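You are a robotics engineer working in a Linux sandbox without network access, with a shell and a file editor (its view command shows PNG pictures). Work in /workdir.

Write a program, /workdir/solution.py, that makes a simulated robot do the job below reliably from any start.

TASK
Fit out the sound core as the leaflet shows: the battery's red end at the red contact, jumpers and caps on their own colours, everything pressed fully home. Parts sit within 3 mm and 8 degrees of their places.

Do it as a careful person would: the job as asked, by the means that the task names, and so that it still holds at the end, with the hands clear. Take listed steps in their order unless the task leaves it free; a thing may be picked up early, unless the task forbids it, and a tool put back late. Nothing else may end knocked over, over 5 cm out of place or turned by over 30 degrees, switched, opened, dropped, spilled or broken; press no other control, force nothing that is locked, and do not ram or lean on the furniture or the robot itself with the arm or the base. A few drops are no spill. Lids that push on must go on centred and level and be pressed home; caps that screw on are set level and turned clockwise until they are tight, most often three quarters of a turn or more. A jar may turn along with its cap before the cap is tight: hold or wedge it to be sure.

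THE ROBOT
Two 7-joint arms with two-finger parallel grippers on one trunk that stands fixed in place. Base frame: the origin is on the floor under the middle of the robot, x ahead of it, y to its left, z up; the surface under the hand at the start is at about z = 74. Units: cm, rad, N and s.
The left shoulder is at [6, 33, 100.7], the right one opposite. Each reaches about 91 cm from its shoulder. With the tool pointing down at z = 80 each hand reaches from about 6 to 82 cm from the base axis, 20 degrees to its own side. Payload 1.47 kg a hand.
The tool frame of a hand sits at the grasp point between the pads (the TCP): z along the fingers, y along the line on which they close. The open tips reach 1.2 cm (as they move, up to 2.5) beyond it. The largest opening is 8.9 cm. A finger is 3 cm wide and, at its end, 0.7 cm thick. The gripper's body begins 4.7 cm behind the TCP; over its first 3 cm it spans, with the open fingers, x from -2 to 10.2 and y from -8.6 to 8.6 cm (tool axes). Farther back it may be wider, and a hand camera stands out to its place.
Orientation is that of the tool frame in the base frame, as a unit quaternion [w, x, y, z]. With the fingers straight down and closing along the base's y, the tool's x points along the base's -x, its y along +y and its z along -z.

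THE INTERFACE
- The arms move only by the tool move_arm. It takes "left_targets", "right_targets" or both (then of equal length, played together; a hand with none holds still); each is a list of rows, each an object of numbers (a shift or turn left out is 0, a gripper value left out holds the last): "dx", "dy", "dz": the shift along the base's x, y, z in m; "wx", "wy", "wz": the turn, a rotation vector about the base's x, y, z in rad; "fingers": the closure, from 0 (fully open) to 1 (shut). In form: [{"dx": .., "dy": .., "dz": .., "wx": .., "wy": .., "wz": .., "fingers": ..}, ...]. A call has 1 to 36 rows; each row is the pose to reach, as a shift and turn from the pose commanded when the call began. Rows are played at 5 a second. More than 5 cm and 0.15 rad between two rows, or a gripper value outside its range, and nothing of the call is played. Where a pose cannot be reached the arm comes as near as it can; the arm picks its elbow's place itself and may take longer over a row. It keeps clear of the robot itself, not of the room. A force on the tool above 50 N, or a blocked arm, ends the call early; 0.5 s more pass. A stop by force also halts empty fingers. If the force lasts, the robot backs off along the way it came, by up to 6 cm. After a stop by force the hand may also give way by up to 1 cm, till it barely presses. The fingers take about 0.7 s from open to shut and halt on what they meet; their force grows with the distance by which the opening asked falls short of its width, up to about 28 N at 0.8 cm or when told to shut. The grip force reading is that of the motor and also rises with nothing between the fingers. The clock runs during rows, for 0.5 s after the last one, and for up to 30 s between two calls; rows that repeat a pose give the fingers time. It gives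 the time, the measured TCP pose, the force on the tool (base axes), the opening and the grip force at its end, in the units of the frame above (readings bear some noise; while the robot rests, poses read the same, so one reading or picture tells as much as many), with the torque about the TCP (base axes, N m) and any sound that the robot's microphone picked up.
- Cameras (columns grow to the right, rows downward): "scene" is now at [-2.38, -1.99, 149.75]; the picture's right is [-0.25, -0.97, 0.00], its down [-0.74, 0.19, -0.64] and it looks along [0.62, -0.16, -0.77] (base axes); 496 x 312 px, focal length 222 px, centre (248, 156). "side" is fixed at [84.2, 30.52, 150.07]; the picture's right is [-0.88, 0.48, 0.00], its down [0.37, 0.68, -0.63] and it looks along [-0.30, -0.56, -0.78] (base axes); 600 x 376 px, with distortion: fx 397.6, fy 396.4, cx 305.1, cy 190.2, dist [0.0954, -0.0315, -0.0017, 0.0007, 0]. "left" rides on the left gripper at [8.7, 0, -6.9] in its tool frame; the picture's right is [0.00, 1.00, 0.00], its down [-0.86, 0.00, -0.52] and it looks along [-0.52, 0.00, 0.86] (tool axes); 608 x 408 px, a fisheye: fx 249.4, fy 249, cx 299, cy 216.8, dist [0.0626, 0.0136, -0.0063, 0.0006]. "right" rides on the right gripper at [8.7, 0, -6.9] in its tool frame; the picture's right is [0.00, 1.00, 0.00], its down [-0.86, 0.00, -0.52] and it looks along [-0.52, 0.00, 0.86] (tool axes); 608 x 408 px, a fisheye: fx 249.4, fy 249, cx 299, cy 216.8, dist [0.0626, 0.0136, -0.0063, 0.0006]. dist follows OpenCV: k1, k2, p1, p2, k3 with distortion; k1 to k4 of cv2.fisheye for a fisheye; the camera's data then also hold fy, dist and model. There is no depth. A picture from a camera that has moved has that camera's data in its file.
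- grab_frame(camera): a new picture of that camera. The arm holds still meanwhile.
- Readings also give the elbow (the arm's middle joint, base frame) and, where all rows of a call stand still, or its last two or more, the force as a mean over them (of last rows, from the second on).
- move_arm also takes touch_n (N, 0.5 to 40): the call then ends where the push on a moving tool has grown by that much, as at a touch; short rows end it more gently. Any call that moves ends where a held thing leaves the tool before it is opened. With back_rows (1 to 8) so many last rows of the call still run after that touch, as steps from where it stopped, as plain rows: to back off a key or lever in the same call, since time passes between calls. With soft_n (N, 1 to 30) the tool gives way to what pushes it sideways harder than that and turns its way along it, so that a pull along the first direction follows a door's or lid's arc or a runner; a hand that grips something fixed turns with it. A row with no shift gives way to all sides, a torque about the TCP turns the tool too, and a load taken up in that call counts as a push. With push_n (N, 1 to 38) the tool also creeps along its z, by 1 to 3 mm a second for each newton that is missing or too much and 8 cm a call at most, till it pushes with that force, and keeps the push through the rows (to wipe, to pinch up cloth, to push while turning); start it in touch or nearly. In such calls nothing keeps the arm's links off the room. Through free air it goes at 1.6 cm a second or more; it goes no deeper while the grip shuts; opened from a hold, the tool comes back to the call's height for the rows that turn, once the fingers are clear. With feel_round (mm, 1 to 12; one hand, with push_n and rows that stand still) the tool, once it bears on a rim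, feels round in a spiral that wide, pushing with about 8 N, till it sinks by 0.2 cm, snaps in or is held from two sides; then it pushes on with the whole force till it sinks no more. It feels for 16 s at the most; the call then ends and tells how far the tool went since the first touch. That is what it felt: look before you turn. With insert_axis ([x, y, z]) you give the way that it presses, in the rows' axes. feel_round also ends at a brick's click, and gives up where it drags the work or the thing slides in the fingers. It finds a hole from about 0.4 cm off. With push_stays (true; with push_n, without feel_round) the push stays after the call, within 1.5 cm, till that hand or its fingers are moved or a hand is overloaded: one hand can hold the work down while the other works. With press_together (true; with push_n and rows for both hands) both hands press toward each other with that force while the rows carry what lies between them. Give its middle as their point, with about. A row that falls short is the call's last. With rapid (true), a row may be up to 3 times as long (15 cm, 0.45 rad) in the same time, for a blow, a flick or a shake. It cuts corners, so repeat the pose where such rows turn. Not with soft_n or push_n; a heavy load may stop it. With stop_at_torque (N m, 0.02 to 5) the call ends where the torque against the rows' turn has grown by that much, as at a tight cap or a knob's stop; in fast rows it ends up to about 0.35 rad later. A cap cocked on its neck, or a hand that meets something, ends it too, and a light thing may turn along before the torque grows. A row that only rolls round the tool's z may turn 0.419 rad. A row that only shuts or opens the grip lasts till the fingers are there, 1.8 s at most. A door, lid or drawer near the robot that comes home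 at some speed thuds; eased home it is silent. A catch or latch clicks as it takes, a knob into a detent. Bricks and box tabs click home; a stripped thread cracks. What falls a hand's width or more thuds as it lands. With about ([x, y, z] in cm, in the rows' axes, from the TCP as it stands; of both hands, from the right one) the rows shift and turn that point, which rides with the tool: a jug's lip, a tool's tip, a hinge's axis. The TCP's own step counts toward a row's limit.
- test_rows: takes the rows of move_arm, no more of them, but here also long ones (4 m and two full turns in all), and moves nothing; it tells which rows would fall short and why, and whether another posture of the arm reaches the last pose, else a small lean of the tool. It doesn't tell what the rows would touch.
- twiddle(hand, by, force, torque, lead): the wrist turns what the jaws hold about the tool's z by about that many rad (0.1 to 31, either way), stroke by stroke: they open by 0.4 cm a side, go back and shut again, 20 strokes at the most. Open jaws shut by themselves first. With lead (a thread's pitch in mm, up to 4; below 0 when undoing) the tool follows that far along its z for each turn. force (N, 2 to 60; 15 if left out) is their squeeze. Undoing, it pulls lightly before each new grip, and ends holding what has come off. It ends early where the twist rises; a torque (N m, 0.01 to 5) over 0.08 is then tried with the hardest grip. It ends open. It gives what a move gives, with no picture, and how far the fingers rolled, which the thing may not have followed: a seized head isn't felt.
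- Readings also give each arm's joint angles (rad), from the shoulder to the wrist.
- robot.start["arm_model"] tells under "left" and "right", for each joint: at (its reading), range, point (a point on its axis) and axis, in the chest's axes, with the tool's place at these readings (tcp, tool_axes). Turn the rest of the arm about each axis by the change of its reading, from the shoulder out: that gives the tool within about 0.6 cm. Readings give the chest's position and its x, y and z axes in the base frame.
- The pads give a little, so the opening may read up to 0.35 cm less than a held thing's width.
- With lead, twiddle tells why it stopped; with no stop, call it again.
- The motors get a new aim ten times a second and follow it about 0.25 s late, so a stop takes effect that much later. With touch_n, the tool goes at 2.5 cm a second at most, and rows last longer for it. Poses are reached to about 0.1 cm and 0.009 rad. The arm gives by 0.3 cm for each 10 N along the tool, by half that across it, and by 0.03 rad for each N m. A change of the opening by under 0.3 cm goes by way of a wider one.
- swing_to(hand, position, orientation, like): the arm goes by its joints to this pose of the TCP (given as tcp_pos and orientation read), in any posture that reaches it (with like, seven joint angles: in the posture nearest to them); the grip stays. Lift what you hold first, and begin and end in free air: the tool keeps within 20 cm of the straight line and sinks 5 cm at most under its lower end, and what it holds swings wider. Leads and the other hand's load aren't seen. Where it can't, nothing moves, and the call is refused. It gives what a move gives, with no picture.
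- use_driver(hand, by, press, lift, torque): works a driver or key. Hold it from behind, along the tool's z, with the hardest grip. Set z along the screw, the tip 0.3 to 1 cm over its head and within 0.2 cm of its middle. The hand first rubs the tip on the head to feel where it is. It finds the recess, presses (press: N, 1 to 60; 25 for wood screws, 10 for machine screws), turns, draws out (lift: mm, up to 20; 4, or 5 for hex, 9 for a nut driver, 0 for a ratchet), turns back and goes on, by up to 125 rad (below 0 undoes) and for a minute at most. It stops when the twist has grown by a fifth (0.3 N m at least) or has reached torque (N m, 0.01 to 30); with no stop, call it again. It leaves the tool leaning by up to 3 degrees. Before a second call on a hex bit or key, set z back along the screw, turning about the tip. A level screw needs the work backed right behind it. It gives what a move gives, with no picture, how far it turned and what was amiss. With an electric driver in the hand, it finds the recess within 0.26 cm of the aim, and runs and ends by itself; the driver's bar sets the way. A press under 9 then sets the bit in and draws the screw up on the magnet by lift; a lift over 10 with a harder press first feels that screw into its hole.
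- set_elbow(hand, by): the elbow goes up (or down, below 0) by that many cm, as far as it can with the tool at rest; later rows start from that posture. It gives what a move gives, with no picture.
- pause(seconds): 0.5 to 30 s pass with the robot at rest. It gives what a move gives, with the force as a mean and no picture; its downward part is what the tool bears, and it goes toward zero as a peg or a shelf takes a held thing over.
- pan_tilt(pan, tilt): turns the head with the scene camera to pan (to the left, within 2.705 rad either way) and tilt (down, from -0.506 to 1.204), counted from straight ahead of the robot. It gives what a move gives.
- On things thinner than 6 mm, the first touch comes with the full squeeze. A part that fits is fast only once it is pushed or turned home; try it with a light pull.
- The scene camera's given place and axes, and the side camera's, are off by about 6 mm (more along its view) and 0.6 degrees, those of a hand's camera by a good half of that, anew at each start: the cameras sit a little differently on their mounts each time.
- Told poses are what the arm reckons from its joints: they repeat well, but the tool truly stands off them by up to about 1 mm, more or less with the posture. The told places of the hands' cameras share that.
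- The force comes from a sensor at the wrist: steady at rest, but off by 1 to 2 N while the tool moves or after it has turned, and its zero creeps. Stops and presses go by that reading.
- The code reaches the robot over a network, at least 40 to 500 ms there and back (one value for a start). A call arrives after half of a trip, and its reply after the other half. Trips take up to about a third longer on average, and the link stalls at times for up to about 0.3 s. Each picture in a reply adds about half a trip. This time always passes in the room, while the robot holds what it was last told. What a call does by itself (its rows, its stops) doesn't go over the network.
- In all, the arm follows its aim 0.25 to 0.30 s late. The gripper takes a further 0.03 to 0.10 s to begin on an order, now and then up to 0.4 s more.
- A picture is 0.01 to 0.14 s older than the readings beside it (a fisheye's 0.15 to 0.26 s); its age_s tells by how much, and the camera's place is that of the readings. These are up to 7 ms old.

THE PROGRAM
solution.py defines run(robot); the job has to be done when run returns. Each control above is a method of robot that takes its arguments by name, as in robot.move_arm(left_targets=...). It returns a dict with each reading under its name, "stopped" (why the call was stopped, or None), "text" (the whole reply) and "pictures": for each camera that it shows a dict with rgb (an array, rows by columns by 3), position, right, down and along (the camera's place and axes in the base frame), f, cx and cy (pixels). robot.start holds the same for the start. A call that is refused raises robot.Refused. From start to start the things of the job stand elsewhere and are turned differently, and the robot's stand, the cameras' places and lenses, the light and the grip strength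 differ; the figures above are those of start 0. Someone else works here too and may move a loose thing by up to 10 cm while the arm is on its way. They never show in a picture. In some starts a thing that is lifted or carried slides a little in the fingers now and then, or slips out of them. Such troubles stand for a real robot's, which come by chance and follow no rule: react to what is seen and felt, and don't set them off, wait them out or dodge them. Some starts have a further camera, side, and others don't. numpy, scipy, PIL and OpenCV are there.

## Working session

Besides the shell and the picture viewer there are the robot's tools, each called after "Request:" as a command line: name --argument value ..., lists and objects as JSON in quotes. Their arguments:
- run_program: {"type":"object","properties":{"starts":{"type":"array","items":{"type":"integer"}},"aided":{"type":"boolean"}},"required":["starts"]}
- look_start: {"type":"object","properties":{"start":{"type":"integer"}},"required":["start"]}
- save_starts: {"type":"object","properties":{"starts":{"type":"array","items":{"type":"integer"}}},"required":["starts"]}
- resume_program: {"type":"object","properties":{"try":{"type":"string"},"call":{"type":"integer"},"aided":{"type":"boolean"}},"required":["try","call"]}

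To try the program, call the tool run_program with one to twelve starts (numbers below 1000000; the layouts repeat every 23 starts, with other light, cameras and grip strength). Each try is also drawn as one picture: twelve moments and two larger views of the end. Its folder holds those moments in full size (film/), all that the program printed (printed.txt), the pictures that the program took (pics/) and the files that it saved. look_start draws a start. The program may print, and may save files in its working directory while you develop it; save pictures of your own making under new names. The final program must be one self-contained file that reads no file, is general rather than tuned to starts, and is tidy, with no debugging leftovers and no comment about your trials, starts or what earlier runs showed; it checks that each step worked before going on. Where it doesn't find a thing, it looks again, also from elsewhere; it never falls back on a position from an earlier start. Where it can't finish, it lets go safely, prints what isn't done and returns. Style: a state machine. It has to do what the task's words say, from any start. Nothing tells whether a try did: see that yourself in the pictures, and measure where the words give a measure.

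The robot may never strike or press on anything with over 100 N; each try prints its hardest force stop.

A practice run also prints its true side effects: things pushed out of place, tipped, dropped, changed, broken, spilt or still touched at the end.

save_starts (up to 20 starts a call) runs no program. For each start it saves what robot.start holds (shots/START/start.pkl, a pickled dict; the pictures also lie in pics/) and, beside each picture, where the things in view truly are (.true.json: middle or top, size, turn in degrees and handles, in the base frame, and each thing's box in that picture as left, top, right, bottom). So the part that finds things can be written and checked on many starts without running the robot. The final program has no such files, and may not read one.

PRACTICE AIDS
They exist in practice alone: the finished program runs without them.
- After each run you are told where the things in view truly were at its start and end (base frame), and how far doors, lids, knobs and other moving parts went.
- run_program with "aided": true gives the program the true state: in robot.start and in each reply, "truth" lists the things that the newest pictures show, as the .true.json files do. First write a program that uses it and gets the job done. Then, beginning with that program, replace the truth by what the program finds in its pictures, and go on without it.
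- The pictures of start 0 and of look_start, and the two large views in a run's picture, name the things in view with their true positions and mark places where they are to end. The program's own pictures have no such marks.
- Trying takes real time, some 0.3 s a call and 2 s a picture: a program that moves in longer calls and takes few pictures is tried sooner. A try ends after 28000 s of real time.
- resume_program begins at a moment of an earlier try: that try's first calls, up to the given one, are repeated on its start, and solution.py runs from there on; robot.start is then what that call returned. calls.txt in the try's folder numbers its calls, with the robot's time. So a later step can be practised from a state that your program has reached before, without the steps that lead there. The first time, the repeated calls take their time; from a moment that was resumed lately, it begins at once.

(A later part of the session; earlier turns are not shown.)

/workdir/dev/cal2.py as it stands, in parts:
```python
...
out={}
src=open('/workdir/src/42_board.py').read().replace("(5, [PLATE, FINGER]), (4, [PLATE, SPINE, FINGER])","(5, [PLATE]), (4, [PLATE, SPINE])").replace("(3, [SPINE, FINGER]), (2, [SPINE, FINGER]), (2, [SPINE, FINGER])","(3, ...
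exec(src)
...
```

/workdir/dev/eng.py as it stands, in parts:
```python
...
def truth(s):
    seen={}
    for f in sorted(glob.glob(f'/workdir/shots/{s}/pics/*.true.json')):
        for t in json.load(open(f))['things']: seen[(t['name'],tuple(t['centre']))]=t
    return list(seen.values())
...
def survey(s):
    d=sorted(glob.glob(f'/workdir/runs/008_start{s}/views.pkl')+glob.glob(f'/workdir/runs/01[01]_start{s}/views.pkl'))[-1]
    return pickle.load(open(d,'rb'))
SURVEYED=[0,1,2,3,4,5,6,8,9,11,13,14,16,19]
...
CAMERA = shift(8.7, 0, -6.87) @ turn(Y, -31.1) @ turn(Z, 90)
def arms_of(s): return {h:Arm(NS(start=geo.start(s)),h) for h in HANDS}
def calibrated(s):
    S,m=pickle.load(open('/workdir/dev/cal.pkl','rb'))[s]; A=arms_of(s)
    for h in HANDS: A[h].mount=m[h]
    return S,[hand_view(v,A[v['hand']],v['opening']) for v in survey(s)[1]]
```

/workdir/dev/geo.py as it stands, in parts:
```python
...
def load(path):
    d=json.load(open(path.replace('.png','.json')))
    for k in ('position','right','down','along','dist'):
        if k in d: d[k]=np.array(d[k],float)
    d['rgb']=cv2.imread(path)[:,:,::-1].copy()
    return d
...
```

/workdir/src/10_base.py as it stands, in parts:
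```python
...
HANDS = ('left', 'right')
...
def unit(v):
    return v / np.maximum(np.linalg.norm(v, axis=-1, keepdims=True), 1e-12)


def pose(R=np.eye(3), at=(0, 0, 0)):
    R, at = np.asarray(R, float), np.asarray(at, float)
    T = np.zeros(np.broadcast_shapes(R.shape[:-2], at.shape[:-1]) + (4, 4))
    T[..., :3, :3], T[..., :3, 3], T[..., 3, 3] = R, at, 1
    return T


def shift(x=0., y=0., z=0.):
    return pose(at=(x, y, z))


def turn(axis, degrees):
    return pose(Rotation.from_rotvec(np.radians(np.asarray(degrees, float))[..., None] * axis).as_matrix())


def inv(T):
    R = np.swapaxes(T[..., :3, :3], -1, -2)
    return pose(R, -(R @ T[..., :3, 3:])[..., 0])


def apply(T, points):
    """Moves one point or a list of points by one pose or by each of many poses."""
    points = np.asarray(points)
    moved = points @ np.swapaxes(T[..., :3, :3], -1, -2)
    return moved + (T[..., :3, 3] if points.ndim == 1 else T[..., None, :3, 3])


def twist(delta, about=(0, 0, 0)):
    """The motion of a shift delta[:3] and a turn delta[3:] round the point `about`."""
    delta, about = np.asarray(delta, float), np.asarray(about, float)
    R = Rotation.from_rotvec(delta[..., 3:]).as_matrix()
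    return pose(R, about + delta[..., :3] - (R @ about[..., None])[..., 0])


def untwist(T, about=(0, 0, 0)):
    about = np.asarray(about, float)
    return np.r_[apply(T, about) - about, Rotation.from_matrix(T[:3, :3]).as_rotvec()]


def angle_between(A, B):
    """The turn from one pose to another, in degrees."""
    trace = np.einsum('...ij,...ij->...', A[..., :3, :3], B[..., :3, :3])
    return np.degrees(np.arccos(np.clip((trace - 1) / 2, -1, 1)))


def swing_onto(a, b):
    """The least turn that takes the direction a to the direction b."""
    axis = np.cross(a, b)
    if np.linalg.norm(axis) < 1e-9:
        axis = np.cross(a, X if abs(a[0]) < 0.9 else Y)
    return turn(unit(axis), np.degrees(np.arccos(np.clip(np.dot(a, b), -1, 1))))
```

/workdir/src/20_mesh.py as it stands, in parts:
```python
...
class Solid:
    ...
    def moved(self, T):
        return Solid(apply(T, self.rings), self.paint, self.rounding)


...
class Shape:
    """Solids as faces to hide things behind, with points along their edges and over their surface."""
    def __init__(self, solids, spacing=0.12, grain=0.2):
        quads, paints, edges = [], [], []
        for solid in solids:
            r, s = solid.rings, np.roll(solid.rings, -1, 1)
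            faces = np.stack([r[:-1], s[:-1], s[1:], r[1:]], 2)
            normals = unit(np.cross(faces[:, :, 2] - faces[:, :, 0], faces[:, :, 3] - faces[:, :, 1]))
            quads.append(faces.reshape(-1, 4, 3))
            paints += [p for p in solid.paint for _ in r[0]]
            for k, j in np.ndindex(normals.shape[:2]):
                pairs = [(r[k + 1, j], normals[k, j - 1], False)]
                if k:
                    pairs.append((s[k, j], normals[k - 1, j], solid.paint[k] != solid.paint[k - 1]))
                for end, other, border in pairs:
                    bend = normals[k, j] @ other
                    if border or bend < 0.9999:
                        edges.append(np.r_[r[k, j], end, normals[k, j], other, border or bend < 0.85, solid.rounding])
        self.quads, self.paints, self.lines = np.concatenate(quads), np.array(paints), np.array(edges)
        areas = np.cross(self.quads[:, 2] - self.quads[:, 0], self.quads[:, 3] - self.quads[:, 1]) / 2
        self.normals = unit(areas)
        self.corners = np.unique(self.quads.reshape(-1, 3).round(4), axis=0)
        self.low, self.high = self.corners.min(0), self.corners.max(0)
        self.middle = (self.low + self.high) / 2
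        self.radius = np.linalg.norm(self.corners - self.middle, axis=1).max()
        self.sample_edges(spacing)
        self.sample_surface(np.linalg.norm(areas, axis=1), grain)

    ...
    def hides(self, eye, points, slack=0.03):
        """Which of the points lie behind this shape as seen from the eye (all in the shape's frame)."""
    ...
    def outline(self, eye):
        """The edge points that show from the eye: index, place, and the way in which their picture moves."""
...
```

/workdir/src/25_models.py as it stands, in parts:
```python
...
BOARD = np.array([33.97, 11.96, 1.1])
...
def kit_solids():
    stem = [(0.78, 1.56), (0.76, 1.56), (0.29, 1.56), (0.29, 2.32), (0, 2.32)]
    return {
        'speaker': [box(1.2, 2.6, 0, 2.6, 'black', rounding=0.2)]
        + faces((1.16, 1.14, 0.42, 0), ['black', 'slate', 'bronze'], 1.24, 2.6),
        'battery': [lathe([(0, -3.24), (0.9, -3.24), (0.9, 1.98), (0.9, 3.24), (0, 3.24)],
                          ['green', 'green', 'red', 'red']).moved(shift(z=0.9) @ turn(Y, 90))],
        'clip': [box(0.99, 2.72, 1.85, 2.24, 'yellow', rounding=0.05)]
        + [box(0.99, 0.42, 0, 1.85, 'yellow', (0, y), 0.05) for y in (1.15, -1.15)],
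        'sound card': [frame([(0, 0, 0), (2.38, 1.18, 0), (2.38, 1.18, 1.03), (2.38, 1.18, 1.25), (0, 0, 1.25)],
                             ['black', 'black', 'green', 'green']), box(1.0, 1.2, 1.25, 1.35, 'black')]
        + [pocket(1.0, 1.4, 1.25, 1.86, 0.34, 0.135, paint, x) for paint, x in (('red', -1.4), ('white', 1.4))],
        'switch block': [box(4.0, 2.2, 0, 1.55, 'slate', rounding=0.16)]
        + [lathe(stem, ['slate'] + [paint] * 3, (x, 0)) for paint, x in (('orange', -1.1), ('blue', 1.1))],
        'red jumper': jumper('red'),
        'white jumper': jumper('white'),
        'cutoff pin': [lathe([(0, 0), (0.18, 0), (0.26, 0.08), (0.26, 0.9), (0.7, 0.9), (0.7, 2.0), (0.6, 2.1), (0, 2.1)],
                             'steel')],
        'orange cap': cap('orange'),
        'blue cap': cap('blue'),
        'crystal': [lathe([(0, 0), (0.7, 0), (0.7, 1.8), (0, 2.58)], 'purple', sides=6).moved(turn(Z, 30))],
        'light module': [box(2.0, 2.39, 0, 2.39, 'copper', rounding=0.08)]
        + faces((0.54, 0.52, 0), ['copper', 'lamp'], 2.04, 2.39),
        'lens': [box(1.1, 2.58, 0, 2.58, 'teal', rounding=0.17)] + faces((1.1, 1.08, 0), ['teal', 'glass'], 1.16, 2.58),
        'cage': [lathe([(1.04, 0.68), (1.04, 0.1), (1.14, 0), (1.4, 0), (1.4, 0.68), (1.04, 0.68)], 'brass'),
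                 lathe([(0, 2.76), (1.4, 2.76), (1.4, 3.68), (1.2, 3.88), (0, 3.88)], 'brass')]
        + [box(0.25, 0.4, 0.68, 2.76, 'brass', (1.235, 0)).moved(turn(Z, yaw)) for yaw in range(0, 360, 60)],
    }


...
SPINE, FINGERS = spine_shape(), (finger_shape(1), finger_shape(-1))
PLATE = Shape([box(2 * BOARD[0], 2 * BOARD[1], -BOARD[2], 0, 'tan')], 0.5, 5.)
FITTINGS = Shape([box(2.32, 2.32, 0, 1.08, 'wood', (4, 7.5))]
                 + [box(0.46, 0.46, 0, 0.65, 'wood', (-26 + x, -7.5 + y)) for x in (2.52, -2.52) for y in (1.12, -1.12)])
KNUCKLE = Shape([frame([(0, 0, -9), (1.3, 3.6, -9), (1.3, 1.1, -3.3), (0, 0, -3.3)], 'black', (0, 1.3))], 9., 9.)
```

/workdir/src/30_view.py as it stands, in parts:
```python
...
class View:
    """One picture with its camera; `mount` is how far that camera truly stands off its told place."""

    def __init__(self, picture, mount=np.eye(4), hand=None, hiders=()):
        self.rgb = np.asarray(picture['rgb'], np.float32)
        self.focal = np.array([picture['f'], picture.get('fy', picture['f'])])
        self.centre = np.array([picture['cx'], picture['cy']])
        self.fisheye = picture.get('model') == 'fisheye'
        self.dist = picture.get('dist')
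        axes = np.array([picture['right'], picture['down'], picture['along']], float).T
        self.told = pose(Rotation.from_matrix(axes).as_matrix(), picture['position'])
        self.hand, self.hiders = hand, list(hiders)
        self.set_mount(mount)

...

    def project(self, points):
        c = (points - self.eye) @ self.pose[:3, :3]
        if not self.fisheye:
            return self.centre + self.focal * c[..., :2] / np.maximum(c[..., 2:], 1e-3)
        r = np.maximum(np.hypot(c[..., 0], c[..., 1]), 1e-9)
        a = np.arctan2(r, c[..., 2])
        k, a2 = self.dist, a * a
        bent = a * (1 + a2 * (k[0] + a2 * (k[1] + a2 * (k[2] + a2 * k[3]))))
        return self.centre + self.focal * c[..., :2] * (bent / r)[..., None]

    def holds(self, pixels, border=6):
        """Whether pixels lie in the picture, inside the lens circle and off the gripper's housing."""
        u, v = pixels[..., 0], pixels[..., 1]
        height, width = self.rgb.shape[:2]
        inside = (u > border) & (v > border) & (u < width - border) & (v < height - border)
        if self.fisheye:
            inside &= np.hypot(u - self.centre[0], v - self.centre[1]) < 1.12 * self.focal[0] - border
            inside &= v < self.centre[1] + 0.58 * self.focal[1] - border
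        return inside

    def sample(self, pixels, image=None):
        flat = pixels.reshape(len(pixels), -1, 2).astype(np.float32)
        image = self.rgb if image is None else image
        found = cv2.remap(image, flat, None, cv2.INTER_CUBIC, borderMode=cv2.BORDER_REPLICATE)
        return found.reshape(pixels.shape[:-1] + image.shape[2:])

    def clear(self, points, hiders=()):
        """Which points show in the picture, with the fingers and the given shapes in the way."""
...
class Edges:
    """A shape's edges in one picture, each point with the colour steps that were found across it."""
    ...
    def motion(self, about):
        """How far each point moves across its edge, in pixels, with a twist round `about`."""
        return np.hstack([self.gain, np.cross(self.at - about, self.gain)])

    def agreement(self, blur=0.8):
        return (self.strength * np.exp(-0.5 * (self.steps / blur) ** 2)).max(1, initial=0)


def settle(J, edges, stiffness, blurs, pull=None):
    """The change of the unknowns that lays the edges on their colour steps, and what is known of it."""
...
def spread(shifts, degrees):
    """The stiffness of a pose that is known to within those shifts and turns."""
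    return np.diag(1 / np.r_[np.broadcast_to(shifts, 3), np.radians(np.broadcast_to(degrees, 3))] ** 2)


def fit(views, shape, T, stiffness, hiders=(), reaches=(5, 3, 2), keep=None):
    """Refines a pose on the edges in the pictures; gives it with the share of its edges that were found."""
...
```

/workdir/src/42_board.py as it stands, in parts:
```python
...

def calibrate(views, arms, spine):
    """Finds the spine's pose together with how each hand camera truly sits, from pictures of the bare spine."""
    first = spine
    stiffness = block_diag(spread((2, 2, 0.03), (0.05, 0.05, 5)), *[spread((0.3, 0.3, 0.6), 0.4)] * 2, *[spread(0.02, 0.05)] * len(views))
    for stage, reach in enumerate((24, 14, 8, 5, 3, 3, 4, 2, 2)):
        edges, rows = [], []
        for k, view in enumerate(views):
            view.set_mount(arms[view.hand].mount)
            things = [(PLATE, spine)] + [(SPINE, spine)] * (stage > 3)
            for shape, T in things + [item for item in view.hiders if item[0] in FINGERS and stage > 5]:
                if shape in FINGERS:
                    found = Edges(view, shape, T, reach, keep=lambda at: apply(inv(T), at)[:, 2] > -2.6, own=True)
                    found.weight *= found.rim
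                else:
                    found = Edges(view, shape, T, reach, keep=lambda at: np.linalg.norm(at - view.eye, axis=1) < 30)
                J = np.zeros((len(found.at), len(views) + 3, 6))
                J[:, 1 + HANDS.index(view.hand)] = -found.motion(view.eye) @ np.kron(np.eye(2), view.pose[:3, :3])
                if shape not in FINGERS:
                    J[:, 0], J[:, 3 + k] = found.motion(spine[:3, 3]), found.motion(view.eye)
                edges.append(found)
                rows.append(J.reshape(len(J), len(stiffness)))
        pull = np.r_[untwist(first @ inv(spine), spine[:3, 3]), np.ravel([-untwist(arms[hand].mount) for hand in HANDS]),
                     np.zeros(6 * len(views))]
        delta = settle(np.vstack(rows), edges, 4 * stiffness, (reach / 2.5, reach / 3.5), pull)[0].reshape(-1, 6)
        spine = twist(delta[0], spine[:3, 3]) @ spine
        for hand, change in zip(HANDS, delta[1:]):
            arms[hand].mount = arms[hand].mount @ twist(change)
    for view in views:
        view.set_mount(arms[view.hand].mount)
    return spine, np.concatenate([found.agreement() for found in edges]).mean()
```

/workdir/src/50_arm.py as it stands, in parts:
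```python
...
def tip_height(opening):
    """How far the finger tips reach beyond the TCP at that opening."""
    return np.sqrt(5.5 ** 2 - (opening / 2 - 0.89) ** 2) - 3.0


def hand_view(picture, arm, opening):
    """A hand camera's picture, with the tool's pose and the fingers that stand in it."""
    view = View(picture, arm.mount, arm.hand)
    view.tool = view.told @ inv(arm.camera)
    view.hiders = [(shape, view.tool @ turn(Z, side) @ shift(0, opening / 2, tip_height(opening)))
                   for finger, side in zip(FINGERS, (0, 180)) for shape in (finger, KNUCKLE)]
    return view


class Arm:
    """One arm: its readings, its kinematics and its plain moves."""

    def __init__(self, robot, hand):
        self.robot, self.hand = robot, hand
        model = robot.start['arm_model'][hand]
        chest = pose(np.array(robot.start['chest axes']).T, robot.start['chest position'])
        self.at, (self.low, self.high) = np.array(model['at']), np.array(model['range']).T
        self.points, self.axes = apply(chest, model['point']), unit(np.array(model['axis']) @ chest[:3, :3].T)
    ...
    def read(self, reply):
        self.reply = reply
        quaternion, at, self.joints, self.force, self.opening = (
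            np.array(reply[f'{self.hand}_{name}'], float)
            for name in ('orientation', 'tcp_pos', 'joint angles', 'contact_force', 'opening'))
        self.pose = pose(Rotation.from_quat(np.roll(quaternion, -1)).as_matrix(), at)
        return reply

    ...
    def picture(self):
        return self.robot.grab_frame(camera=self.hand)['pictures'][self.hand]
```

```bash
cd /workdir; python - <<'E'
p='src/50_arm.py'; s=open(p).read()
a=s.index("def hand_view"); b=s.index("class Arm:")
s=s[:a]+'''class HandView(View):
    """A hand camera's picture, with the tool's pose and the fingers that stand in it."""

    def __init__(self, picture, arm, opening):
        super().__init__(picture)
        self.arm, self.opening = arm, opening
        self.place()

    def place(self):
        self.pose = self.told @ self.arm.mount
        self.eye, self.tool = self.pose[:3, 3], self.pose @ inv(self.arm.camera)
        self.hiders = [(shape, self.tool @ turn(Z, side) @ shift(0, self.opening / 2, tip_height(self.opening)))
                       for finger, side in zip(FINGERS, (0, 180)) for shape in (finger, KNUCKLE)]


'''+s[b:]
s=s.replace("""        return self.robot.grab_frame(camera=self.hand)['pictures'][self.hand]""","""        return HandView(self.robot.grab_frame(camera=self.hand)['pictures'][self.hand], self, self.opening)""")
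open(p,'w').write(s)
p='src/30_view.py'; s=open(p).read()
s=s.replace('''    """One picture with its camera; `mount` is how far that camera truly stands off its told place."""

    def __init__(self, picture, mount=np.eye(4), hand=None, hiders=()):''','''    """One picture with its camera."""

    def __init__(self, picture):''')
a=s.index("        self.hand, self.hiders"); b=s.index("    def project")
s=s[:a]+"        self.pose, self.eye, self.hiders = self.told, self.told[:3, 3], []\n\n"+s[b:]
open(p,'w').write(s)
p='src/42_board.py'; s=open(p).read()
a=s.index("def calibrate")
s=s[:a]+'''def calibrate(views, arms, spine):
    """Finds the spine's pose together with how far each hand camera truly sits off its told place."""
    first = spine
    stiffness = block_diag(spread((2, 2, 0.05), (0.05, 0.05, 5)), *[spread((0.3, 0.3, 0.6), 0.4)] * 2,
                           *[spread(0.02, 0.05)] * len(views))
    for reach in (24, 14, 8, 5, 3, 3, 2, 2):
        edges, rows = [], []
        for (k, view), shape in itertools.product(enumerate(views), [PLATE] + [SPINE] * (reach < 5)):
            view.place()
            found = Edges(view, shape, spine, reach, keep=lambda at: np.linalg.norm(at - view.eye, axis=1) < 30)
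            J = np.zeros((len(found.at), len(views) + 3, 6))
            J[:, 0], J[:, 3 + k] = found.motion(spine[:3, 3]), found.motion(view.eye)
            J[:, 1 + arms.index(view.arm)] = -J[:, 3 + k] @ np.kron(np.eye(2), view.pose[:3, :3])
            edges.append(found)
            rows.append(J.reshape(len(J), len(stiffness)))
        pull = np.r_[untwist(first @ inv(spine), spine[:3, 3]), np.ravel([-untwist(arm.mount) for arm in arms]),
                     np.zeros(6 * len(views))]
        delta = settle(np.vstack(rows), edges, 4 * stiffness, (reach / 2.5, reach / 3.5), pull)[0].reshape(-1, 6)
        spine = twist(delta[0], spine[:3, 3]) @ spine
        for arm, change in zip(arms, delta[1:]):
            arm.mount, arm.camera = arm.mount @ twist(change), arm.camera @ twist(change)
    for arm in arms:
        find_fingers([view for view in views if view.arm is arm], arm)
    return spine, np.concatenate([found.agreement() for found in edges]).mean()


def find_fingers(views, arm):
    """Sets the camera's place on the hand so that the fingers' outlines lie where the pictures show them."""
    for reach in (6, 4, 2, 2):
        edges = []
        for view in views:
            view.place()
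            edges += [Edges(view, shape, T, reach, keep=lambda at: apply(inv(T), at)[:, 2] > -2.6, own=True)
                      for shape, T in view.hiders if shape in FINGERS]
        for found in edges:
            found.weight *= found.rim
        J = np.vstack([found.gain @ found.view.tool[:3, :3] for found in edges])
        arm.camera = shift(*-settle(J, edges, 400 * np.eye(3), (reach / 2.5, reach / 3.5))[0]) @ arm.camera
    for view in views:
        view.place()
'''
open(p,'w').write(s)
p='dev/eng.py'; s=open(p).read()
a=s.index("def calibrated(s)")
s=s[:a]+'''def calibrated(s):
    S,m=pickle.load(open('/workdir/dev/cal.pkl','rb'))[s]; A=arms_of(s)
    for h in HANDS: A[h].mount,A[h].camera=m[h]
    return S,[HandView(v,A[v['hand']],v['opening']) for v in survey(s)[1]]
'''
open(p,'w').write(s)
E
cd dev; cat > cal1.py <<'E'
from eng import *
out={}
for s in SURVEYED:
    S,V=survey(s); arms=arms_of(s)
    vs=[HandView(v,arms[v['hand']],v['opening']) for v in V]
    t=time.time(); S,a=calibrate(vs,list(arms.values()),S)
    print(s,S[:3,3],np.degrees(untwist(S@turn(Z,90))[3:]),round(a,2),*[np.mean([apply(inv(v['tool']),w.tool[:3,3]) for v,w in zip(V,vs) if v['hand']==h],0).round(2) for h in HANDS],*[(arms[h].camera@inv(arms[h].mount)@inv(CAMERA))[:3,3].round(2) for h in HANDS],round(time.time()-t,1))
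    out[s]=(S,{h:(arms[h].mount,arms[h].camera) for h in HANDS})
pickle.dump(out,open('cal.pkl','wb'))
E
python cal1.py
```

```text
0 [ 60.763 -15.175  75.047] [-0.038  0.05  -0.112] 0.62 [-0.03 -0.02 -0.06] [-0.03 -0.   -0.03] [-0.01 -0.03  0.  ] [-0.04  0.01 -0.01] 3.4
1 [ 60.775 -10.206  75.126] [0.04  0.047 0.032] 0.62 [ 0.04  0.01 -0.19] [ 0.    0.   -0.08] [-0.3  -0.01  0.54] [-0.05 -0.02  0.07] 3.0
2 [60.837 -5.241 75.073] [-0.008 -0.008  0.038] 0.65 [-0.03  0.05 -0.01] [-0.03 -0.    0.05] [-0.01 -0.02 -0.03] [-0.01 -0.   -0.06] 3.1
3 [60.799  9.731 75.111] [-0.003 -0.006 -0.006] 0.61 [ 0.07  0.01 -0.13] [-0.04  0.07 -0.07] [-0.07  0.    0.11] [ 0.01 -0.06  0.05] 3.2
4 [60.827 -0.199 75.116] [-0.014 -0.01  -0.139] 0.66 [ 0.02 -0.01 -0.07] [-0.   -0.   -0.08] [-0.05 -0.02  0.06] [-0.06 -0.01  0.06] 3.2
5 [ 65.828 -15.23   75.152] [-0.048 -0.028 -0.154] 0.56 [ 0.02 -0.02 -0.05] [ 0.02 -0.   -0.11] [-0.02 -0.02  0.01] [-0.06 -0.01  0.1 ] 3.0
6 [ 60.839 -15.211  75.062] [-0.017 -0.077 -0.056] 0.57 [-0.07  0.03  0.05] [-0.    0.02 -0.03] [ 0.01 -0.05 -0.11] [-0.03 -0.01  0.02] 3.1
8 [ 60.79  -15.213  75.072] [-0.038  0.008 -0.107] 0.63 [ 0.02 -0.02 -0.06] [-0.02  0.01 -0.01] [-0.05 -0.02  0.03] [-0.04 -0.    0.01] 3.3
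9 [60.808 -5.17  75.018] [-0.031 -0.031 -0.096] 0.6 [-0.03 -0.    0.03] [-0.02 -0.01 -0.03] [-0.04 -0.   -0.1 ] [-0.03  0.01 -0.01] 2.9
11 [ 60.833 -10.201  75.078] [-0.114 -0.041 -0.078] 0.59 [-0.02 -0.01 -0.03] [ 0.01 -0.02 -0.15] [ 0.   -0.01 -0.02] [-0.06  0.02  0.11] 3.1
13 [ 60.769 -15.176  75.111] [-0.007 -0.019  0.056] 0.61 [-0.07  0.03 -0.07] [-0.01  0.04 -0.08] [-0.02 -0.01 -0.01] [-0.02 -0.01  0.06] 3.1
14 [ 60.829 -10.205  75.092] [-0.064 -0.02  -0.232] 0.5 [-0.06 -0.03  0.09] [-0.02 -0.01 -0.03] [ 0.04 -0.02 -0.13] [-0.05 -0.01  0.02] 2.9
16 [60.788 -0.235 75.144] [ 0.023  0.052 -0.114] 0.65 [ 0.02 -0.   -0.05] [ 0.01  0.01 -0.1 ] [-0.02  0.02 -0.  ] [-0.05 -0.01  0.07] 2.8
19 [ 60.741 -20.205  75.078] [-0.051  0.024 -0.171] 0.49 [-0.04  0.02 -0.07] [-0.01  0.   -0.05] [ 0.04 -0.03  0.05] [-0.06 -0.02  0.04] 2.7
```

```bash
cd /workdir; cat > src/27_kinds.py <<'E'


class Kind:
    """One sort of part: its shape, the turns that leave it as it is, and the ways in which it can lie."""

    def __init__(self, solids, axis=Z, folds=1, two_faced=False, looks=None):
        self.shape, self.axis, self.round = Shape(solids), axis, folds == ROUND
        self.turns = self.likeness(folds, two_faced)
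        self.looks = self.likeness(looks or folds, two_faced)
        self.paints = sorted(set(self.shape.skin_paint))
        rests = [swing_onto(down, -Z) for down in (-Z, Z, Y, -Y, X, -X)]
        self.rests = self.distinct([turn(Z, yaw) @ rest for rest in rests for yaw in range(0, 360, 15)])

    def likeness(self, folds, two_faced):
        turns = turn(self.axis, np.arange(folds) * 360 / folds)
        turns = np.r_[turns, turns @ turn(Z, 180)] if two_faced else turns
        return shift(*self.shape.middle) @ turns @ shift(*-self.shape.middle)

    def distinct(self, poses):
        kept = np.empty((0, 4, 4))
        for T in poses:
            if not (angle_between(kept[:, None], T @ self.looks) < 5).any():
                kept = np.r_[kept, T[None]]
        return kept

    def laid(self, poses, at, height):
        """The poses moved so that the middle lies over `at` and the lowest point at that height."""
        poses = poses.copy()
        poses[..., :2, 3] += at[:2] - apply(poses, self.shape.middle)[..., :2]
        poses[..., 2, 3] += height - apply(poses, self.shape.corners)[..., 2].min(-1)
        return poses

    def nearest(self, T, goal):
        """The pose nearest to T that puts the part at the goal."""
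        if not self.round:
            goals = goal @ self.turns
            return goals[angle_between(goals, T).argmin()]
        T = swing_onto(T[:3, :3] @ self.axis, goal[:3, :3] @ self.axis) @ T
        return shift(*apply(goal, self.shape.middle) - apply(T, self.shape.middle)) @ T


ROUND = 24
LIKENESS = {'speaker': (X, 4, True), 'lens': (X, 4, True), 'light module': (X, 4, True), 'battery': (X, ROUND),
            'clip': (Z, 2), 'red jumper': (Z, 2), 'white jumper': (Z, 2), 'crystal': (Z, 6), 'cutoff pin': (Z, ROUND),
            'orange cap': (Z, ROUND), 'blue cap': (Z, ROUND), 'cage': (Z, ROUND, False, 6)}
KINDS = {name: Kind(solids, *LIKENESS.get(name, ())) for name, solids in kit_solids().items()}
E
python - <<'E'
p='/workdir/src/25_models.py'; s=open(p).read()
s=s.replace("'purple', sides=6).moved(turn(Z, 30))]","'purple', sides=6)]")
open(p,'w').write(s)
E
cd dev; time python - <<'E'
from eng import *
for n,k in KINDS.items(): print(n,len(k.rests),len(k.shape.skin),len(k.shape.edge),len(k.shape.quads),k.shape.middle,k.paints)
for t in truth(3): print(t)
E
```

```text
speaker 18 858 360 156 [0.  0.  1.3] [np.str_('black'), np.str_('bronze'), np.str_('slate')]
battery 26 1039 1457 96 [0.  0.  0.9] [np.str_('green'), np.str_('red')]
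clip 72 509 344 36 [0.   0.   1.12] [np.str_('yellow')]
sound card 144 1645 996 68 [0.   0.   0.93] [np.str_('black'), np.str_('green'), np.str_('red'), np.str_('white')]
switch block 144 1084 736 204 [0.   0.   1.16] [np.str_('blue'), np.str_('orange'), np.str_('slate')]
red jumper 72 416 232 24 [0.    0.    0.965] [np.str_('red')]
white jumper 72 416 232 24 [0.    0.    0.965] [np.str_('white')]
cutoff pin 26 235 624 168 [0.   0.   1.05] [np.str_('steel')]
orange cap 26 250 600 168 [0.    0.    0.585] [np.str_('black'), np.str_('orange')]
blue cap 26 250 600 168 [0.    0.    0.585] [np.str_('black'), np.str_('blue')]
crystal 56 272 216 18 [0.   0.   1.29] [np.str_('purple')]
light module 18 808 276 108 [0.    0.    1.195] [np.str_('copper'), np.str_('lamp')]
lens 18 804 308 108 [0.   0.   1.29] [np.str_('glass'), np.str_('teal')]
cage 56 1345 1512 288 [0.   0.   1.94] [np.str_('brass')]
{'name': 'speaker', 'centre': [50.2, 43.3, 76.4], 'size': [1.2, 2.6, 2.6], 'yaw': 34.0, 'tilt': 0, 'foot_top_z': [75.1, 77.7], 'box': [243, 311, 254, 340]}
{'name': 'lens block', 'centre': [45.7, -14.8, 75.3], 'size': [1.1, 2.6, 2.6], 'yaw': -19.0, 'tilt': 0, 'foot_top_z': [74.0, 76.6], 'box': [402, 215, 414, 229]}
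{'name': 'copper light module', 'centre': [46.5, -0.5, 75.0], 'size': [2.0, 2.4, 2.4], 'yaw': 170.0, 'tilt': 90, 'foot_top_z': [74.0, 76.0], 'box': [376, 233, 393, 249]}
{'name': 'purple crystal', 'centre': [57.4, -28.8, 75.3], 'size': [1.4, 1.4, 2.6], 'yaw': 4.0, 'tilt': 0, 'foot_top_z': [74.0, 76.6], 'box': [374, 199, 378, 208]}
{'name': 'crystal cage', 'centre': [54.0, -22.0, 77.0], 'size': [2.8, 2.8, 3.9], 'yaw': -38.0, 'tilt': 0, 'foot_top_z': [75.1, 79.0], 'box': [376, 194, 388, 213]}
{'name': 'green battery', 'centre': [44.9, 37.5, 74.9], 'size': [6.5, 1.8, 1.8], 'yaw': -166.0, 'tilt': 0, 'foot_top_z': [74.0, 75.8], 'box': [282, 316, 334, 335]}
{'name': 'battery clip', 'centre': [75.3, 32.6, 75.1], 'size': [1.0, 2.7, 2.3], 'yaw': -10.0, 'tilt': 0, 'foot_top_z': [74.0, 76.3], 'box': [143, 262, 162, 281]}
{'name': 'battery clip', 'centre': [47.1, 2.1, 75.4], 'size': [1.0, 2.7, 2.3], 'yaw': 117.0, 'tilt': 90, 'foot_top_z': [74.0, 76.7], 'box': [372, 235, 384, 250]}
{'name': 'sound card', 'centre': [74.1, 38.9, 75.7], 'size': [4.8, 2.4, 1.9], 'yaw': 19.0, 'tilt': 17, 'foot_top_z': [74.0, 77.4], 'box': [109, 272, 149, 295]}
{'name': 'red jumper', 'centre': [60.5, 36.3, 76.1], 'size': [1.2, 1.6, 2.0], 'yaw': -14.0, 'tilt': 0, 'foot_top_z': [75.1, 77.0], 'box': [207, 282, 221, 300]}
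{'name': 'white jumper', 'centre': [60.5, 32.4, 76.1], 'size': [1.2, 1.6, 2.0], 'yaw': 155.0, 'tilt': 0, 'foot_top_z': [75.1, 77.0], 'box': [223, 273, 236, 289]}
{'name': 'cutoff pin', 'centre': [65.8, -20.7, 76.1], 'size': [1.4, 1.4, 2.1], 'yaw': 25.0, 'tilt': 0, 'foot_top_z': [75.1, 77.2], 'box': [331, 198, 337, 207]}
{'name': 'switch block', 'centre': [62.8, -25.7, 75.8], 'size': [4.0, 2.2, 2.3], 'yaw': -90.0, 'tilt': 20, 'foot_top_z': [74.0, 77.5], 'box': [346, 196, 360, 206]}
{'name': 'orange button cap', 'centre': [56.4, -8.5, 75.7], 'size': [1.5, 1.5, 1.2], 'yaw': -164.0, 'tilt': 0, 'foot_top_z': [75.1, 76.3], 'box': [348, 217, 356, 224]}
{'name': 'blue button cap', 'centre': [40.2, -18.1, 74.6], 'size': [1.5, 1.5, 1.2], 'yaw': 53.0, 'tilt': 0, 'foot_top_z': [74.0, 75.2], 'box': [432, 221, 440, 228]}
{'name': 'core spine', 'centre': [60.8, 9.8, 76.2], 'size': [30.2, 3.6, 2.3], 'yaw': -90.0, 'tilt': 0, 'foot_top_z': [75.1, 77.4], 'box': [246, 217, 336, 272]}
real	0m0.752s
user	0m0.691s
sys	0m0.068s
```

```bash
cd /workdir; cat > src/40_colour.py <<'E'


# ---------------------------------------------------------------- colours

# Each paint's brightness, redness and blueness (logarithms, against the table's grey), and the Cholesky factor of their scatter.
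PAINTS = {
#PAINTS#
}
TONES = np.array([[1, 1, 1], [3, -3, 0], [0, -3, 3]], np.float32).T / 3


def likelihoods(tones):
    """How well each paint suits each tone, as logarithms; the paints make up the first axis."""
    flat, found = tones.reshape(-1, 3).T, []
    for values in PAINTS.values():
        scatter = np.zeros((3, 3), np.float32)
        scatter[np.tril_indices(3)] = values[3:]
        off = np.linalg.inv(scatter) @ (flat - np.float32(values[:3])[:, None])
        found.append(-np.log(np.linalg.det(scatter)) - 4 * np.log1p((off * off).sum(0) / 5))
    return np.reshape(found, (-1,) + tones.shape[:2])


def beyond_board(spine, points):
    """How far points lie outside the board's outline; below zero over the board."""
    return (np.abs(apply(inv(spine), points)[..., :2]) - BOARD[:2]).max(-1)


def tones_of(view, spine):
    """The picture's tones, with its exposure and colour cast taken out by the look of the table and the board."""
    if view.tones is None:
        tones = np.log(view.rgb + 8) @ TONES
        ground = np.stack(np.meshgrid(np.arange(-50, 51.), np.arange(-27, 17.), 0), -1).reshape(-1, 3)
        ground = apply(spine, ground[np.abs(ground[:, :2] / [19, 4.5]).max(1) > 1])
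        beyond = beyond_board(spine, ground)
        ground[:, 2] -= BOARD[2] * (beyond > 0)
        seen = (np.abs(beyond) > 1.5) & view.clear(ground) & (np.linalg.norm(ground - view.eye, axis=1) < 45)
        expected = np.where(beyond[seen, None] > 0, PAINTS['table'][:3], PAINTS['tan'][:3])
        u, v = view.project(ground[seen]).round().astype(int).T
        view.tones = tones - np.median(tones[v, u] - expected, axis=0).astype(np.float32)
    return view.tones


class Patch:
    """A piece of a picture as maps: where each paint shows other than expected, and where edges run in each direction."""

    def __init__(self, view, spine, known, points=None):
        height, width = view.rgb.shape[:2]
        corners = np.array([[0, 0], [width, height]]) if points is None else view.project(points)
        self.low = np.clip(corners.min(0) - 6, 0, [width - 8, height - 8]).astype(int)
        high = np.clip(corners.max(0) + 6, self.low + 8, [width, height]).astype(int)
        self.view, self.size = view, high - self.low
        tones = tones_of(view, spine)[self.low[1]:high[1], self.low[0]:high[0]]
        pixels = np.stack(np.meshgrid(*map(np.arange, self.low, high)), -1)
        rays = view.rays(pixels)
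        beyond = [beyond_board(spine, view.eye + rays * ((spine[2, 3] - depth - view.eye[2]) / np.minimum(rays[..., 2:], -0.05)))
                  for depth in (0, BOARD[2])]
        expected = {'tan': np.minimum(*beyond) < 0.15, 'table': np.minimum(*beyond) > -0.15}
        busy = (np.abs(beyond[0]) < 0.25) | ((beyond[0] > 0) & (beyond[1] < 0.25))
        for shape, T in known:
            for paint in shape.paint_names:
                mask = self.cover(apply(T, shape.skin[shape.skin_paint == paint]), 0.3)
                expected[paint], busy = expected.get(paint, False) | mask, busy | mask
        shown = view.holds(pixels, 2)
        for shape, T in view.hiders:
            hull = cv2.convexHull((view.project(apply(T, shape.edge)) - self.low).astype(np.int32))
            shown &= cv2.dilate(cv2.fillConvexPoly(np.zeros(shown.shape, np.uint8), hull, 1), np.ones((3, 3))) == 0
        suits = dict(zip(PAINTS, likelihoods(tones)))
        usual = np.max([np.where(mask, suits[paint], -99) for paint, mask in expected.items()], 0)
        rival = np.maximum(usual, np.max(list(suits.values()), 0) - 2.5)
        self.colour = {paint: shown * np.clip((suit - rival) / 2.5, -1, 1) for paint, suit in suits.items()}
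        smooth = cv2.GaussianBlur(tones * np.float32([1, 0.8, 0.8]), (0, 0), 1.)
        dx, dy = (cv2.Sobel(smooth, cv2.CV_32F, *order, ksize=1, scale=0.5) for order in ((1, 0), (0, 1)))
        slopes = [np.linalg.norm(np.cos(a) * dx + np.sin(a) * dy, axis=-1) for a in np.float32(np.arange(8) * np.pi / 8)]
        slopes = np.maximum(slopes - np.roll(slopes, 4, 0), 0) ** 2
        self.edges = shown * (slopes / (slopes + 0.025 ** 2) - np.where(busy, 0.5, 0.25)).astype(np.float32)
        self.shown, self.busy = shown, busy

    def cover(self, points, radius):
        """The pixels within that many cm of the points."""
        mask = np.zeros(self.size[::-1], np.uint8)
        at = (self.view.project(points) - self.low).round().astype(int)
        inside = ((at >= -5) & (at < self.size + 5)).all(1)
        if inside.any():
            mask[tuple(np.clip(at[inside], 0, self.size - 1).T[::-1])] = 1
            reach = int(radius * self.view.focal[0] / np.linalg.norm(points[inside] - self.view.eye, axis=1).min())
            mask = cv2.dilate(mask, cv2.getStructuringElement(cv2.MORPH_ELLIPSE, (2 * reach + 1,) * 2))
        return mask > 0

    def scores(self, kind, poses, shifts, hiders=()):
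        """How well the part suits the picture in each pose at each shift, and the most that it could."""
        view, shape = self.view, kind.shape
        middle = apply(poses, shape.middle).mean(0)
        moves = (view.project(middle + shifts) - view.project(middle)).round().astype(int)
        pad = np.abs(moves).max() + 1
        maps = np.pad(np.r_[self.edges, [self.colour[paint] for paint in shape.paint_names]], [(0, 0), (pad, pad), (pad, pad)])
        strides = np.array([1, maps.shape[2]])
        layer_of = 8 + np.searchsorted(shape.paint_names, shape.skin_paint)
        found, most = np.zeros((len(poses), len(shifts))), np.zeros(len(poses))
        for k, T in enumerate(poses):
            eye = apply(inv(T), view.eye)
            facing = np.einsum('ni,ni->n', shape.skin_normal, unit(eye - shape.skin))
            skin = np.flatnonzero(facing > 0.15)[::2]
            skin = skin[~shape.hides(eye, shape.skin[skin])]
            index, at, across, rim = shape.outline(eye)
            points = apply(T, np.r_[shape.skin[skin], at])
            pixels = view.project(points)
            normal = view.project(apply(T, at + 0.01 * across)) - pixels[len(skin):]
            layers = np.r_[layer_of[skin], np.round(np.arctan2(normal[:, 1], normal[:, 0]) * 8 / np.pi).astype(int) % 8]
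            length = shape.span[index] * np.linalg.norm(np.cross(shape.along[index], unit(eye - at)), axis=1)
            weights = np.r_[2 * shape.skin_area * facing[skin], length * np.where(rim, 0.4, 0.2)].astype(np.float32)
            weights *= view.clear(points, hiders) if hiders else 1
            pixels = np.clip((pixels - self.low).round().astype(int), -1, self.size)
            places = layers * maps[0].size + (pixels + pad) @ strides
            found[k] = weights @ maps.take(places[:, None] + moves @ strides, mode='clip')
            most[k] = weights @ np.pad(self.shown, 1)[pixels[:, 1] + 1, pixels[:, 0] + 1]
        return found, most
E
python - <<'E'
p='/workdir/src/30_view.py'; s=open(p).read()
s=s.replace("self.pose, self.eye, self.hiders = self.told, self.told[:3, 3], []","self.pose, self.eye, self.hiders, self.tones = self.told, self.told[:3, 3], [], None")
a=s.index("        a = np.arctan2(r, c[..., 2])"); b=s.index("    def holds")
s=s[:a]+'''        return self.centre + self.focal * c[..., :2] * (self.bend(np.arctan2(r, c[..., 2])) / r)[..., None]

    def bend(self, angle):
        k, square = self.dist, angle * angle
        return angle * (1 + square * (k[0] + square * (k[1] + square * (k[2] + square * k[3]))))

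    def rays(self, pixels):
        """The direction in which each pixel of a fisheye looks."""
        flat = (pixels - self.centre) / self.focal
        r, angles = np.maximum(np.linalg.norm(flat, axis=-1, keepdims=True), 1e-9), np.linspace(0, 1.5, 200)
        angle = np.interp(r, self.bend(angles), angles)
        return np.concatenate([flat / r * np.sin(angle), np.cos(angle)], -1) @ self.pose[:3, :3].T

'''+s[b:]
open(p,'w').write(s)
p='/workdir/src/20_mesh.py'; s=open(p).read()
s=s.replace("        self.normals = unit(areas)\n","        self.normals, self.paint_names = unit(areas), sorted(set(paints))\n")
open(p,'w').write(s)
p='/workdir/src/27_kinds.py'; s=open(p).read()
s=s.replace("        self.paints = sorted(set(self.shape.skin_paint))\n","")
open(p,'w').write(s)
p='/workdir/src/40_colour.py'; s=open(p).read()
paints='table tan black slate bronze green red yellow white orange blue steel purple copper lamp teal glass brass grey wood'.split()
s=s.replace("#PAINTS#\n","".join(f"    '{n}': (0, {0.15 if n=='tan' else 0}, {-0.35 if n=='tan' else 0}, 1, 0, 1, 0, 0, 1),\n" for n in paints))
open(p,'w').write(s)
E
cd dev; cat >> eng.py <<'E'
NAMES={'lens block':'lens','copper light module':'light module','purple crystal':'crystal','crystal cage':'cage','green battery':'battery','battery clip':'clip','orange button cap':'orange cap','blue button cap':'blue cap'}
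def things(s): return [dict(t,kind=NAMES.get(t['name'],t['name'])) for t in truth(s) if t['name']!='core spine']
E
cat > boot.py <<'E'
# poses of the parts in the survey pictures, from the true centres and edges alone
from eng import *
out={}
for s in SURVEYED:
    S,V=calibrated(s); known=[(SPINE,S),(FITTINGS,S)]; res=[]
    for t in things(s):
        k=KINDS[t['kind']]; c=np.array(t['centre'])
        vs=[v for v in V if v.clear(c+np.array([[0,0,0],[1,1,0],[-1,1,0],[1,-1,0],[-1,-1,0.]])).all()]
        vs=sorted(vs,key=lambda v:np.linalg.norm(v.eye-c))[:5]
        if t['tilt']==0: P=np.array([turn(Z,t['yaw']+a) for a in ((0,30) if t['kind'] in('crystal','cage') else (0,))])
        else:
            P=np.array([turn(Z,a)@turn(Y,t['tilt'])@turn(Z,b) for a in range(0,360,15) for b in range(0,360,90 if t['tilt']>60 else 15)]); P=k.distinct(P)
        P[:,:3,3]=c-apply(P,k.shape.middle)
        g=np.arange(-.2,.21,.1); sh=np.stack(np.meshgrid(g,g,0),-1).reshape(-1,3)
        tot=0
        for v in vs:
            p=Patch(v,S,known,c+np.array(list(itertools.product((-4,4),(-4,4),(-2,2)))))
            for n in p.colour: p.colour[n]=p.colour[n]*0
            tot=tot+p.scores(k,P,sh)[0]
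        if not vs: print(s,t['kind'],'no view'); continue
        best=[]
        for i in np.argsort(-tot.max(1))[:3]:
            T=shift(*sh[tot[i].argmax()])@P[i]
            best.append(fit(vs,k.shape,T,spread(.1,5),reaches=(3,2,2))+(i,))
        T,a,i=max(best,key=lambda b:b[1])
        res.append((t,T,a,i))
    print(s,' '.join(f"{t['kind'][:7]}:{a:.2f}"+(f'[{i}]' if t['kind'] in('crystal','cage') else '') for t,T,a,i in res),flush=True)
    out[s]=res
pickle.dump(out,open('boot.pkl','wb'))
E
time python boot.py
```

```text
0 speaker:0.68 lens:0.69 light m:0.64 crystal:0.58[1] cage:0.61[0] battery:0.69 clip:0.63 clip:0.56 sound c:0.66 red jum:0.62 white j:0.52 cutoff :0.66 switch :0.70 orange :0.73 blue ca:0.71
1 speaker:0.63 lens:0.76 light m:0.68 crystal:0.59[1] cage:0.63[0] battery:0.71 clip:0.61 clip:0.59 sound c:0.63 red jum:0.59 white j:0.62 cutoff :0.56 switch :0.67 orange :0.74 blue ca:0.70
2 speaker:0.75 lens:0.64 light m:0.56 crystal:0.61[1] cage:0.63[0] battery:0.74 clip:0.70 clip:0.74 sound c:0.67 red jum:0.68 white j:0.56 cutoff :0.65 switch :0.73 orange :0.78 blue ca:0.75
3 speaker:0.67 lens:0.69 light m:0.66 crystal:0.66[1] cage:0.72[0] battery:0.65 clip:0.66 clip:0.57 sound c:0.58 red jum:0.58 white j:0.54 cutoff :0.70 switch :0.70 orange :0.71 blue ca:0.77
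4 speaker:0.67 lens:0.68 light m:0.68 crystal:0.59[1] cage:0.58[25] battery:0.74 clip:0.72 clip:0.74 sound c:0.72 red jum:0.75 white j:0.65 cutoff :0.64 switch :0.64 orange :0.79 blue ca:0.76
5 speaker:0.71 lens:0.61 light m:0.68 crystal:0.51[1] cage:0.60[0] battery:0.56 clip:0.71 clip:0.57 sound c:0.56 red jum:0.69 white j:0.52 cutoff :0.59 switch :0.64 orange :0.72 blue ca:0.69
6 speaker:0.49 lens:0.70 light m:0.75 crystal:0.49[1] cage:0.51[0] battery:0.61 clip:0.52 clip:0.63 sound c:0.55 red jum:0.57 white j:0.47 cutoff :0.56 switch :0.60 orange :0.73 blue ca:0.71
8 speaker:0.73 lens:0.73 light m:0.68 crystal:0.59[1] cage:0.63[0] battery:0.68 clip:0.65 clip:0.66 sound c:0.67 red jum:0.66 white j:0.66 cutoff :0.62 switch :0.69 orange :0.77 blue ca:0.80
9 speaker:0.70 lens:0.66 light m:0.68 crystal:0.61[1] cage:0.58[0] battery:0.72 clip:0.70 clip:0.70 sound c:0.72 red jum:0.67 white j:0.63 cutoff :0.63 switch :0.71 orange :0.71 blue ca:0.64
11 speaker:0.57 lens:0.68 light m:0.73 crystal:0.60[1] cage:0.57[1] battery:0.61 clip:0.65 clip:0.60 sound c:0.56 red jum:0.60 white j:0.48 cutoff :0.49 switch :0.75 orange :0.70 blue ca:0.68
13 speaker:0.65 lens:0.71 light m:0.83 crystal:0.55[1] cage:0.71[0] battery:0.62 clip:0.66 clip:0.66 sound c:0.63 red jum:0.59 white j:0.61 cutoff :0.61 switch :0.69 orange :0.81 blue ca:0.80Traceback (most recent call last):
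  File "/workdir/dev/boot.py", line 7, in <module>
    k=KINDS[t['kind']]; c=np.array(t['centre'])
      ~~~~~^^^^^^^^^^^
KeyError: 'folded green t-shirt'

real	1m31.279s
user	1m29.197s
sys	0m0.336s
```

```bash
cd /workdir; sed -i "s/'purple', sides=6)\]/'purple', sides=6).moved(turn(Z, 30))]/" src/25_models.py; cd dev; python - <<'E'
from eng import *
for s in list(range(26))+[46]:
    for t in things(s):
        if t['kind'] not in KINDS: print(s,t['name'],t['centre'],t['size'])
E
sed -i "s/for t in truth(s) if t\['name'\]!='core spine'\]/for t in truth(s) if NAMES.get(t['name'],t['name']) in KINDS]/" eng.py; time python boot.py | tail -3
```

```text
14 folded green t-shirt [45.9, 85.5, 77.1] [18.9, 22.9, 2.1]
14 speaker:0.64 lens:0.68 light m:0.63 crystal:0.53[0] cage:0.51[0] battery:0.69 clip:0.58 clip:0.70 sound c:0.62 red jum:0.51 white j:0.45 cutoff :0.62 switch :0.60 orange :0.71 blue ca:0.61
16 speaker:0.74 lens:0.79 light m:0.77 crystal:0.70[0] cage:0.70[30] battery:0.64 clip:0.70 clip:0.65 sound c:0.71 red jum:0.59 white j:0.68 cutoff :0.69 switch :0.14 orange :0.83 blue ca:0.73
19 speaker:0.69 lens:0.55 light m:0.65 crystal:0.38[0] cage:0.62[0] battery:0.61 clip:0.57 clip:0.70 sound c:0.62 red jum:0.53 white j:0.43 cutoff :0.41 switch :0.52 orange :0.70 blue ca:0.71
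real	1m36.629s
user	1m34.631s
sys	0m0.458s
```

```bash
cd /workdir/dev; cat > learn.py <<'E'
from eng import *
import collections
boot=pickle.load(open('boot.pkl','rb'))
data={s:calibrated(s) for s in SURVEYED}
def collect(parts=True):
    D=collections.defaultdict(list)
    for s,(S,V) in data.items():
        items=[(t['kind'],KINDS[t['kind']].shape,T) for t,T,a,i in boot[s] if a>.3]+[('spine',SPINE,S),('fit',FITTINGS,S)]
        for v in V:
            v.tones=None; tones=tones_of(v,S)
            g=np.c_[np.random.uniform(-50,50,1500),np.random.uniform(-27,17,1500),np.zeros(1500)]; g=apply(S,g[np.abs(g[:,:2]/[19,4.5]).max(1)>1]); b=beyond_board(S,g); g[:,2]-=1.1*(b>0)
            ok=(np.abs(b)>1.2)&v.clear(g,[i[1:] for i in items])&(np.linalg.norm(g-v.eye,axis=1)<35)
            c=v.sample(v.project(g[ok]),tones); D['bg','table'].append(c[b[ok]>0]); D['bg','tan'].append(c[b[ok]<0])
            if parts:
              for n,sh,T in items:
                P=apply(T,sh.skin); f=np.einsum('ni,ni->n',sh.skin_normal@T[:3,:3].T,unit(v.eye-P))
                ok=(np.random.rand(len(f))<f*(.1 if n=='spine' else .5))&(np.linalg.norm(P-v.eye,axis=1)<30)
                if not ok.any(): continue
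                ok[ok]=v.clear(P[ok],[i[1:] for i in items])
                if not ok.any(): continue
                c=v.sample(v.project(P[ok]),tones)
                for p in set(sh.skin_paint[ok]): D[n,str(p)].append(c[sh.skin_paint[ok]==p])
              v.tones=None
    return {k:np.concatenate(v) for k,v in D.items()}
def tfit(c,nu=5):
    m=np.median(c,0); C=np.cov(c.T)
    for _ in range(20):
        d=np.einsum('ni,ij,nj->n',c-m,np.linalg.inv(C),c-m); w=(nu+3)/(nu+d); m=w@c/w.sum(); C=((c-m).T*w)@(c-m)/len(c)
    return m,C
if __name__=='__main__':
    for it in range(2):
        D=collect(False); m0=tfit(D['bg','table'])[0]; m1=tfit(D['bg','tan'])[0]; print(m0,m1)
        PAINTS['tan']=tuple(m1-m0)+PAINTS['tan'][3:]
    D=collect(); pickle.dump(D,open('tones.pkl','wb'))
    for k in sorted(D,key=lambda k:k[1]):
        m,C=tfit(D[k]); print(k,len(D[k]),m.round(2),np.sqrt(np.diag(C)).round(2))
E
time python learn.py
```

```text
[ 0.002  0.012 -0.024] [-0.042  0.137 -0.28 ]
[-0.012  0.001 -0.005] [-0.063  0.125 -0.246]
('sound card', 'black') 4290 [-1.3   0.01 -0.11] [0.28 0.11 0.1 ]
('speaker', 'black') 5272 [-0.88  0.02 -0.04] [0.36 0.05 0.1 ]
('spine', 'black') 434 [-1.13  0.   -0.01] [0.38 0.03 0.03]
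('blue cap', 'black') 8 [-1.17 -0.32  0.53] [0.27 0.14 0.13]
('switch block', 'blue') 1249 [-0.54 -0.19  0.31] [0.28 0.35 0.4 ]
('blue cap', 'blue') 1323 [-0.59 -0.28  0.45] [0.31 0.14 0.14]
('spine', 'brass') 599 [-0.53  0.18 -0.44] [0.23 0.05 0.15]
('cage', 'brass') 6335 [-0.69  0.24 -0.59] [0.31 0.06 0.16]
('speaker', 'bronze') 208 [-0.46  0.06 -0.1 ] [0.24 0.05 0.09]
('light module', 'copper') 6924 [-0.82  0.6  -0.55] [0.39 0.17 0.22]
('lens', 'glass') 821 [-0.36 -0.15 -0.08] [0.25 0.05 0.06]
('sound card', 'green') 3493 [-0.88 -0.25 -0.29] [0.29 0.28 0.1 ]
('battery', 'green') 8379 [-0.75 -0.52 -0.5 ] [0.27 0.19 0.11]
('spine', 'grey') 22841 [-0.    0.03 -0.02] [0.28 0.02 0.02]
('light module', 'lamp') 329 [-0.47  0.21 -0.68] [0.34 0.09 0.13]
('orange cap', 'orange') 1583 [-0.49  0.55 -0.64] [0.39 0.08 0.18]
('switch block', 'orange') 1246 [-0.42  0.35 -0.3 ] [0.28 0.37 0.46]
('crystal', 'purple') 2512 [-0.6   0.36  0.58] [0.28 0.1  0.23]
('sound card', 'red') 2595 [-0.62  0.57 -0.11] [0.53 0.44 0.11]
('spine', 'red') 453 [-0.9   0.66 -0.04] [0.3  0.24 0.03]
('red jumper', 'red') 3343 [-0.74  0.9  -0.12] [0.33 0.23 0.1 ]
('battery', 'red') 1798 [-0.71  0.88 -0.09] [0.28 0.3  0.09]
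('switch block', 'slate') 8933 [-0.66  0.01  0.02] [0.31 0.14 0.17]
('speaker', 'slate') 1173 [-0.77  0.02 -0.04] [0.32 0.05 0.08]
('spine', 'steel') 524 [-0.22  0.01 -0.01] [0.32 0.05 0.03]
('cutoff pin', 'steel') 1975 [-0.27  0.06 -0.11] [0.26 0.06 0.11]
('bg', 'table') 38874 [-0.01  0.    0.  ] [0.12 0.01 0.01]
('bg', 'tan') 39571 [-0.07  0.12 -0.24] [0.12 0.01 0.02]
('lens', 'teal') 3273 [-0.49 -0.42 -0.01] [0.31 0.27 0.07]
('sound card', 'white') 2871 [-0.22  0.18 -0.04] [0.48 0.4  0.07]
('white jumper', 'white') 4846 [ 0.09  0.03 -0.03] [0.37 0.03 0.05]
('spine', 'wood') 4568 [-0.01  0.2  -0.28] [0.2  0.02 0.03]
('fit', 'wood') 12023 [-0.1   0.21 -0.31] [0.34 0.02 0.04]
('clip', 'yellow') 7970 [-0.31  0.16 -0.85] [0.38 0.04 0.26]
real	0m19.459s
user	0m17.373s
sys	0m2.248s
```

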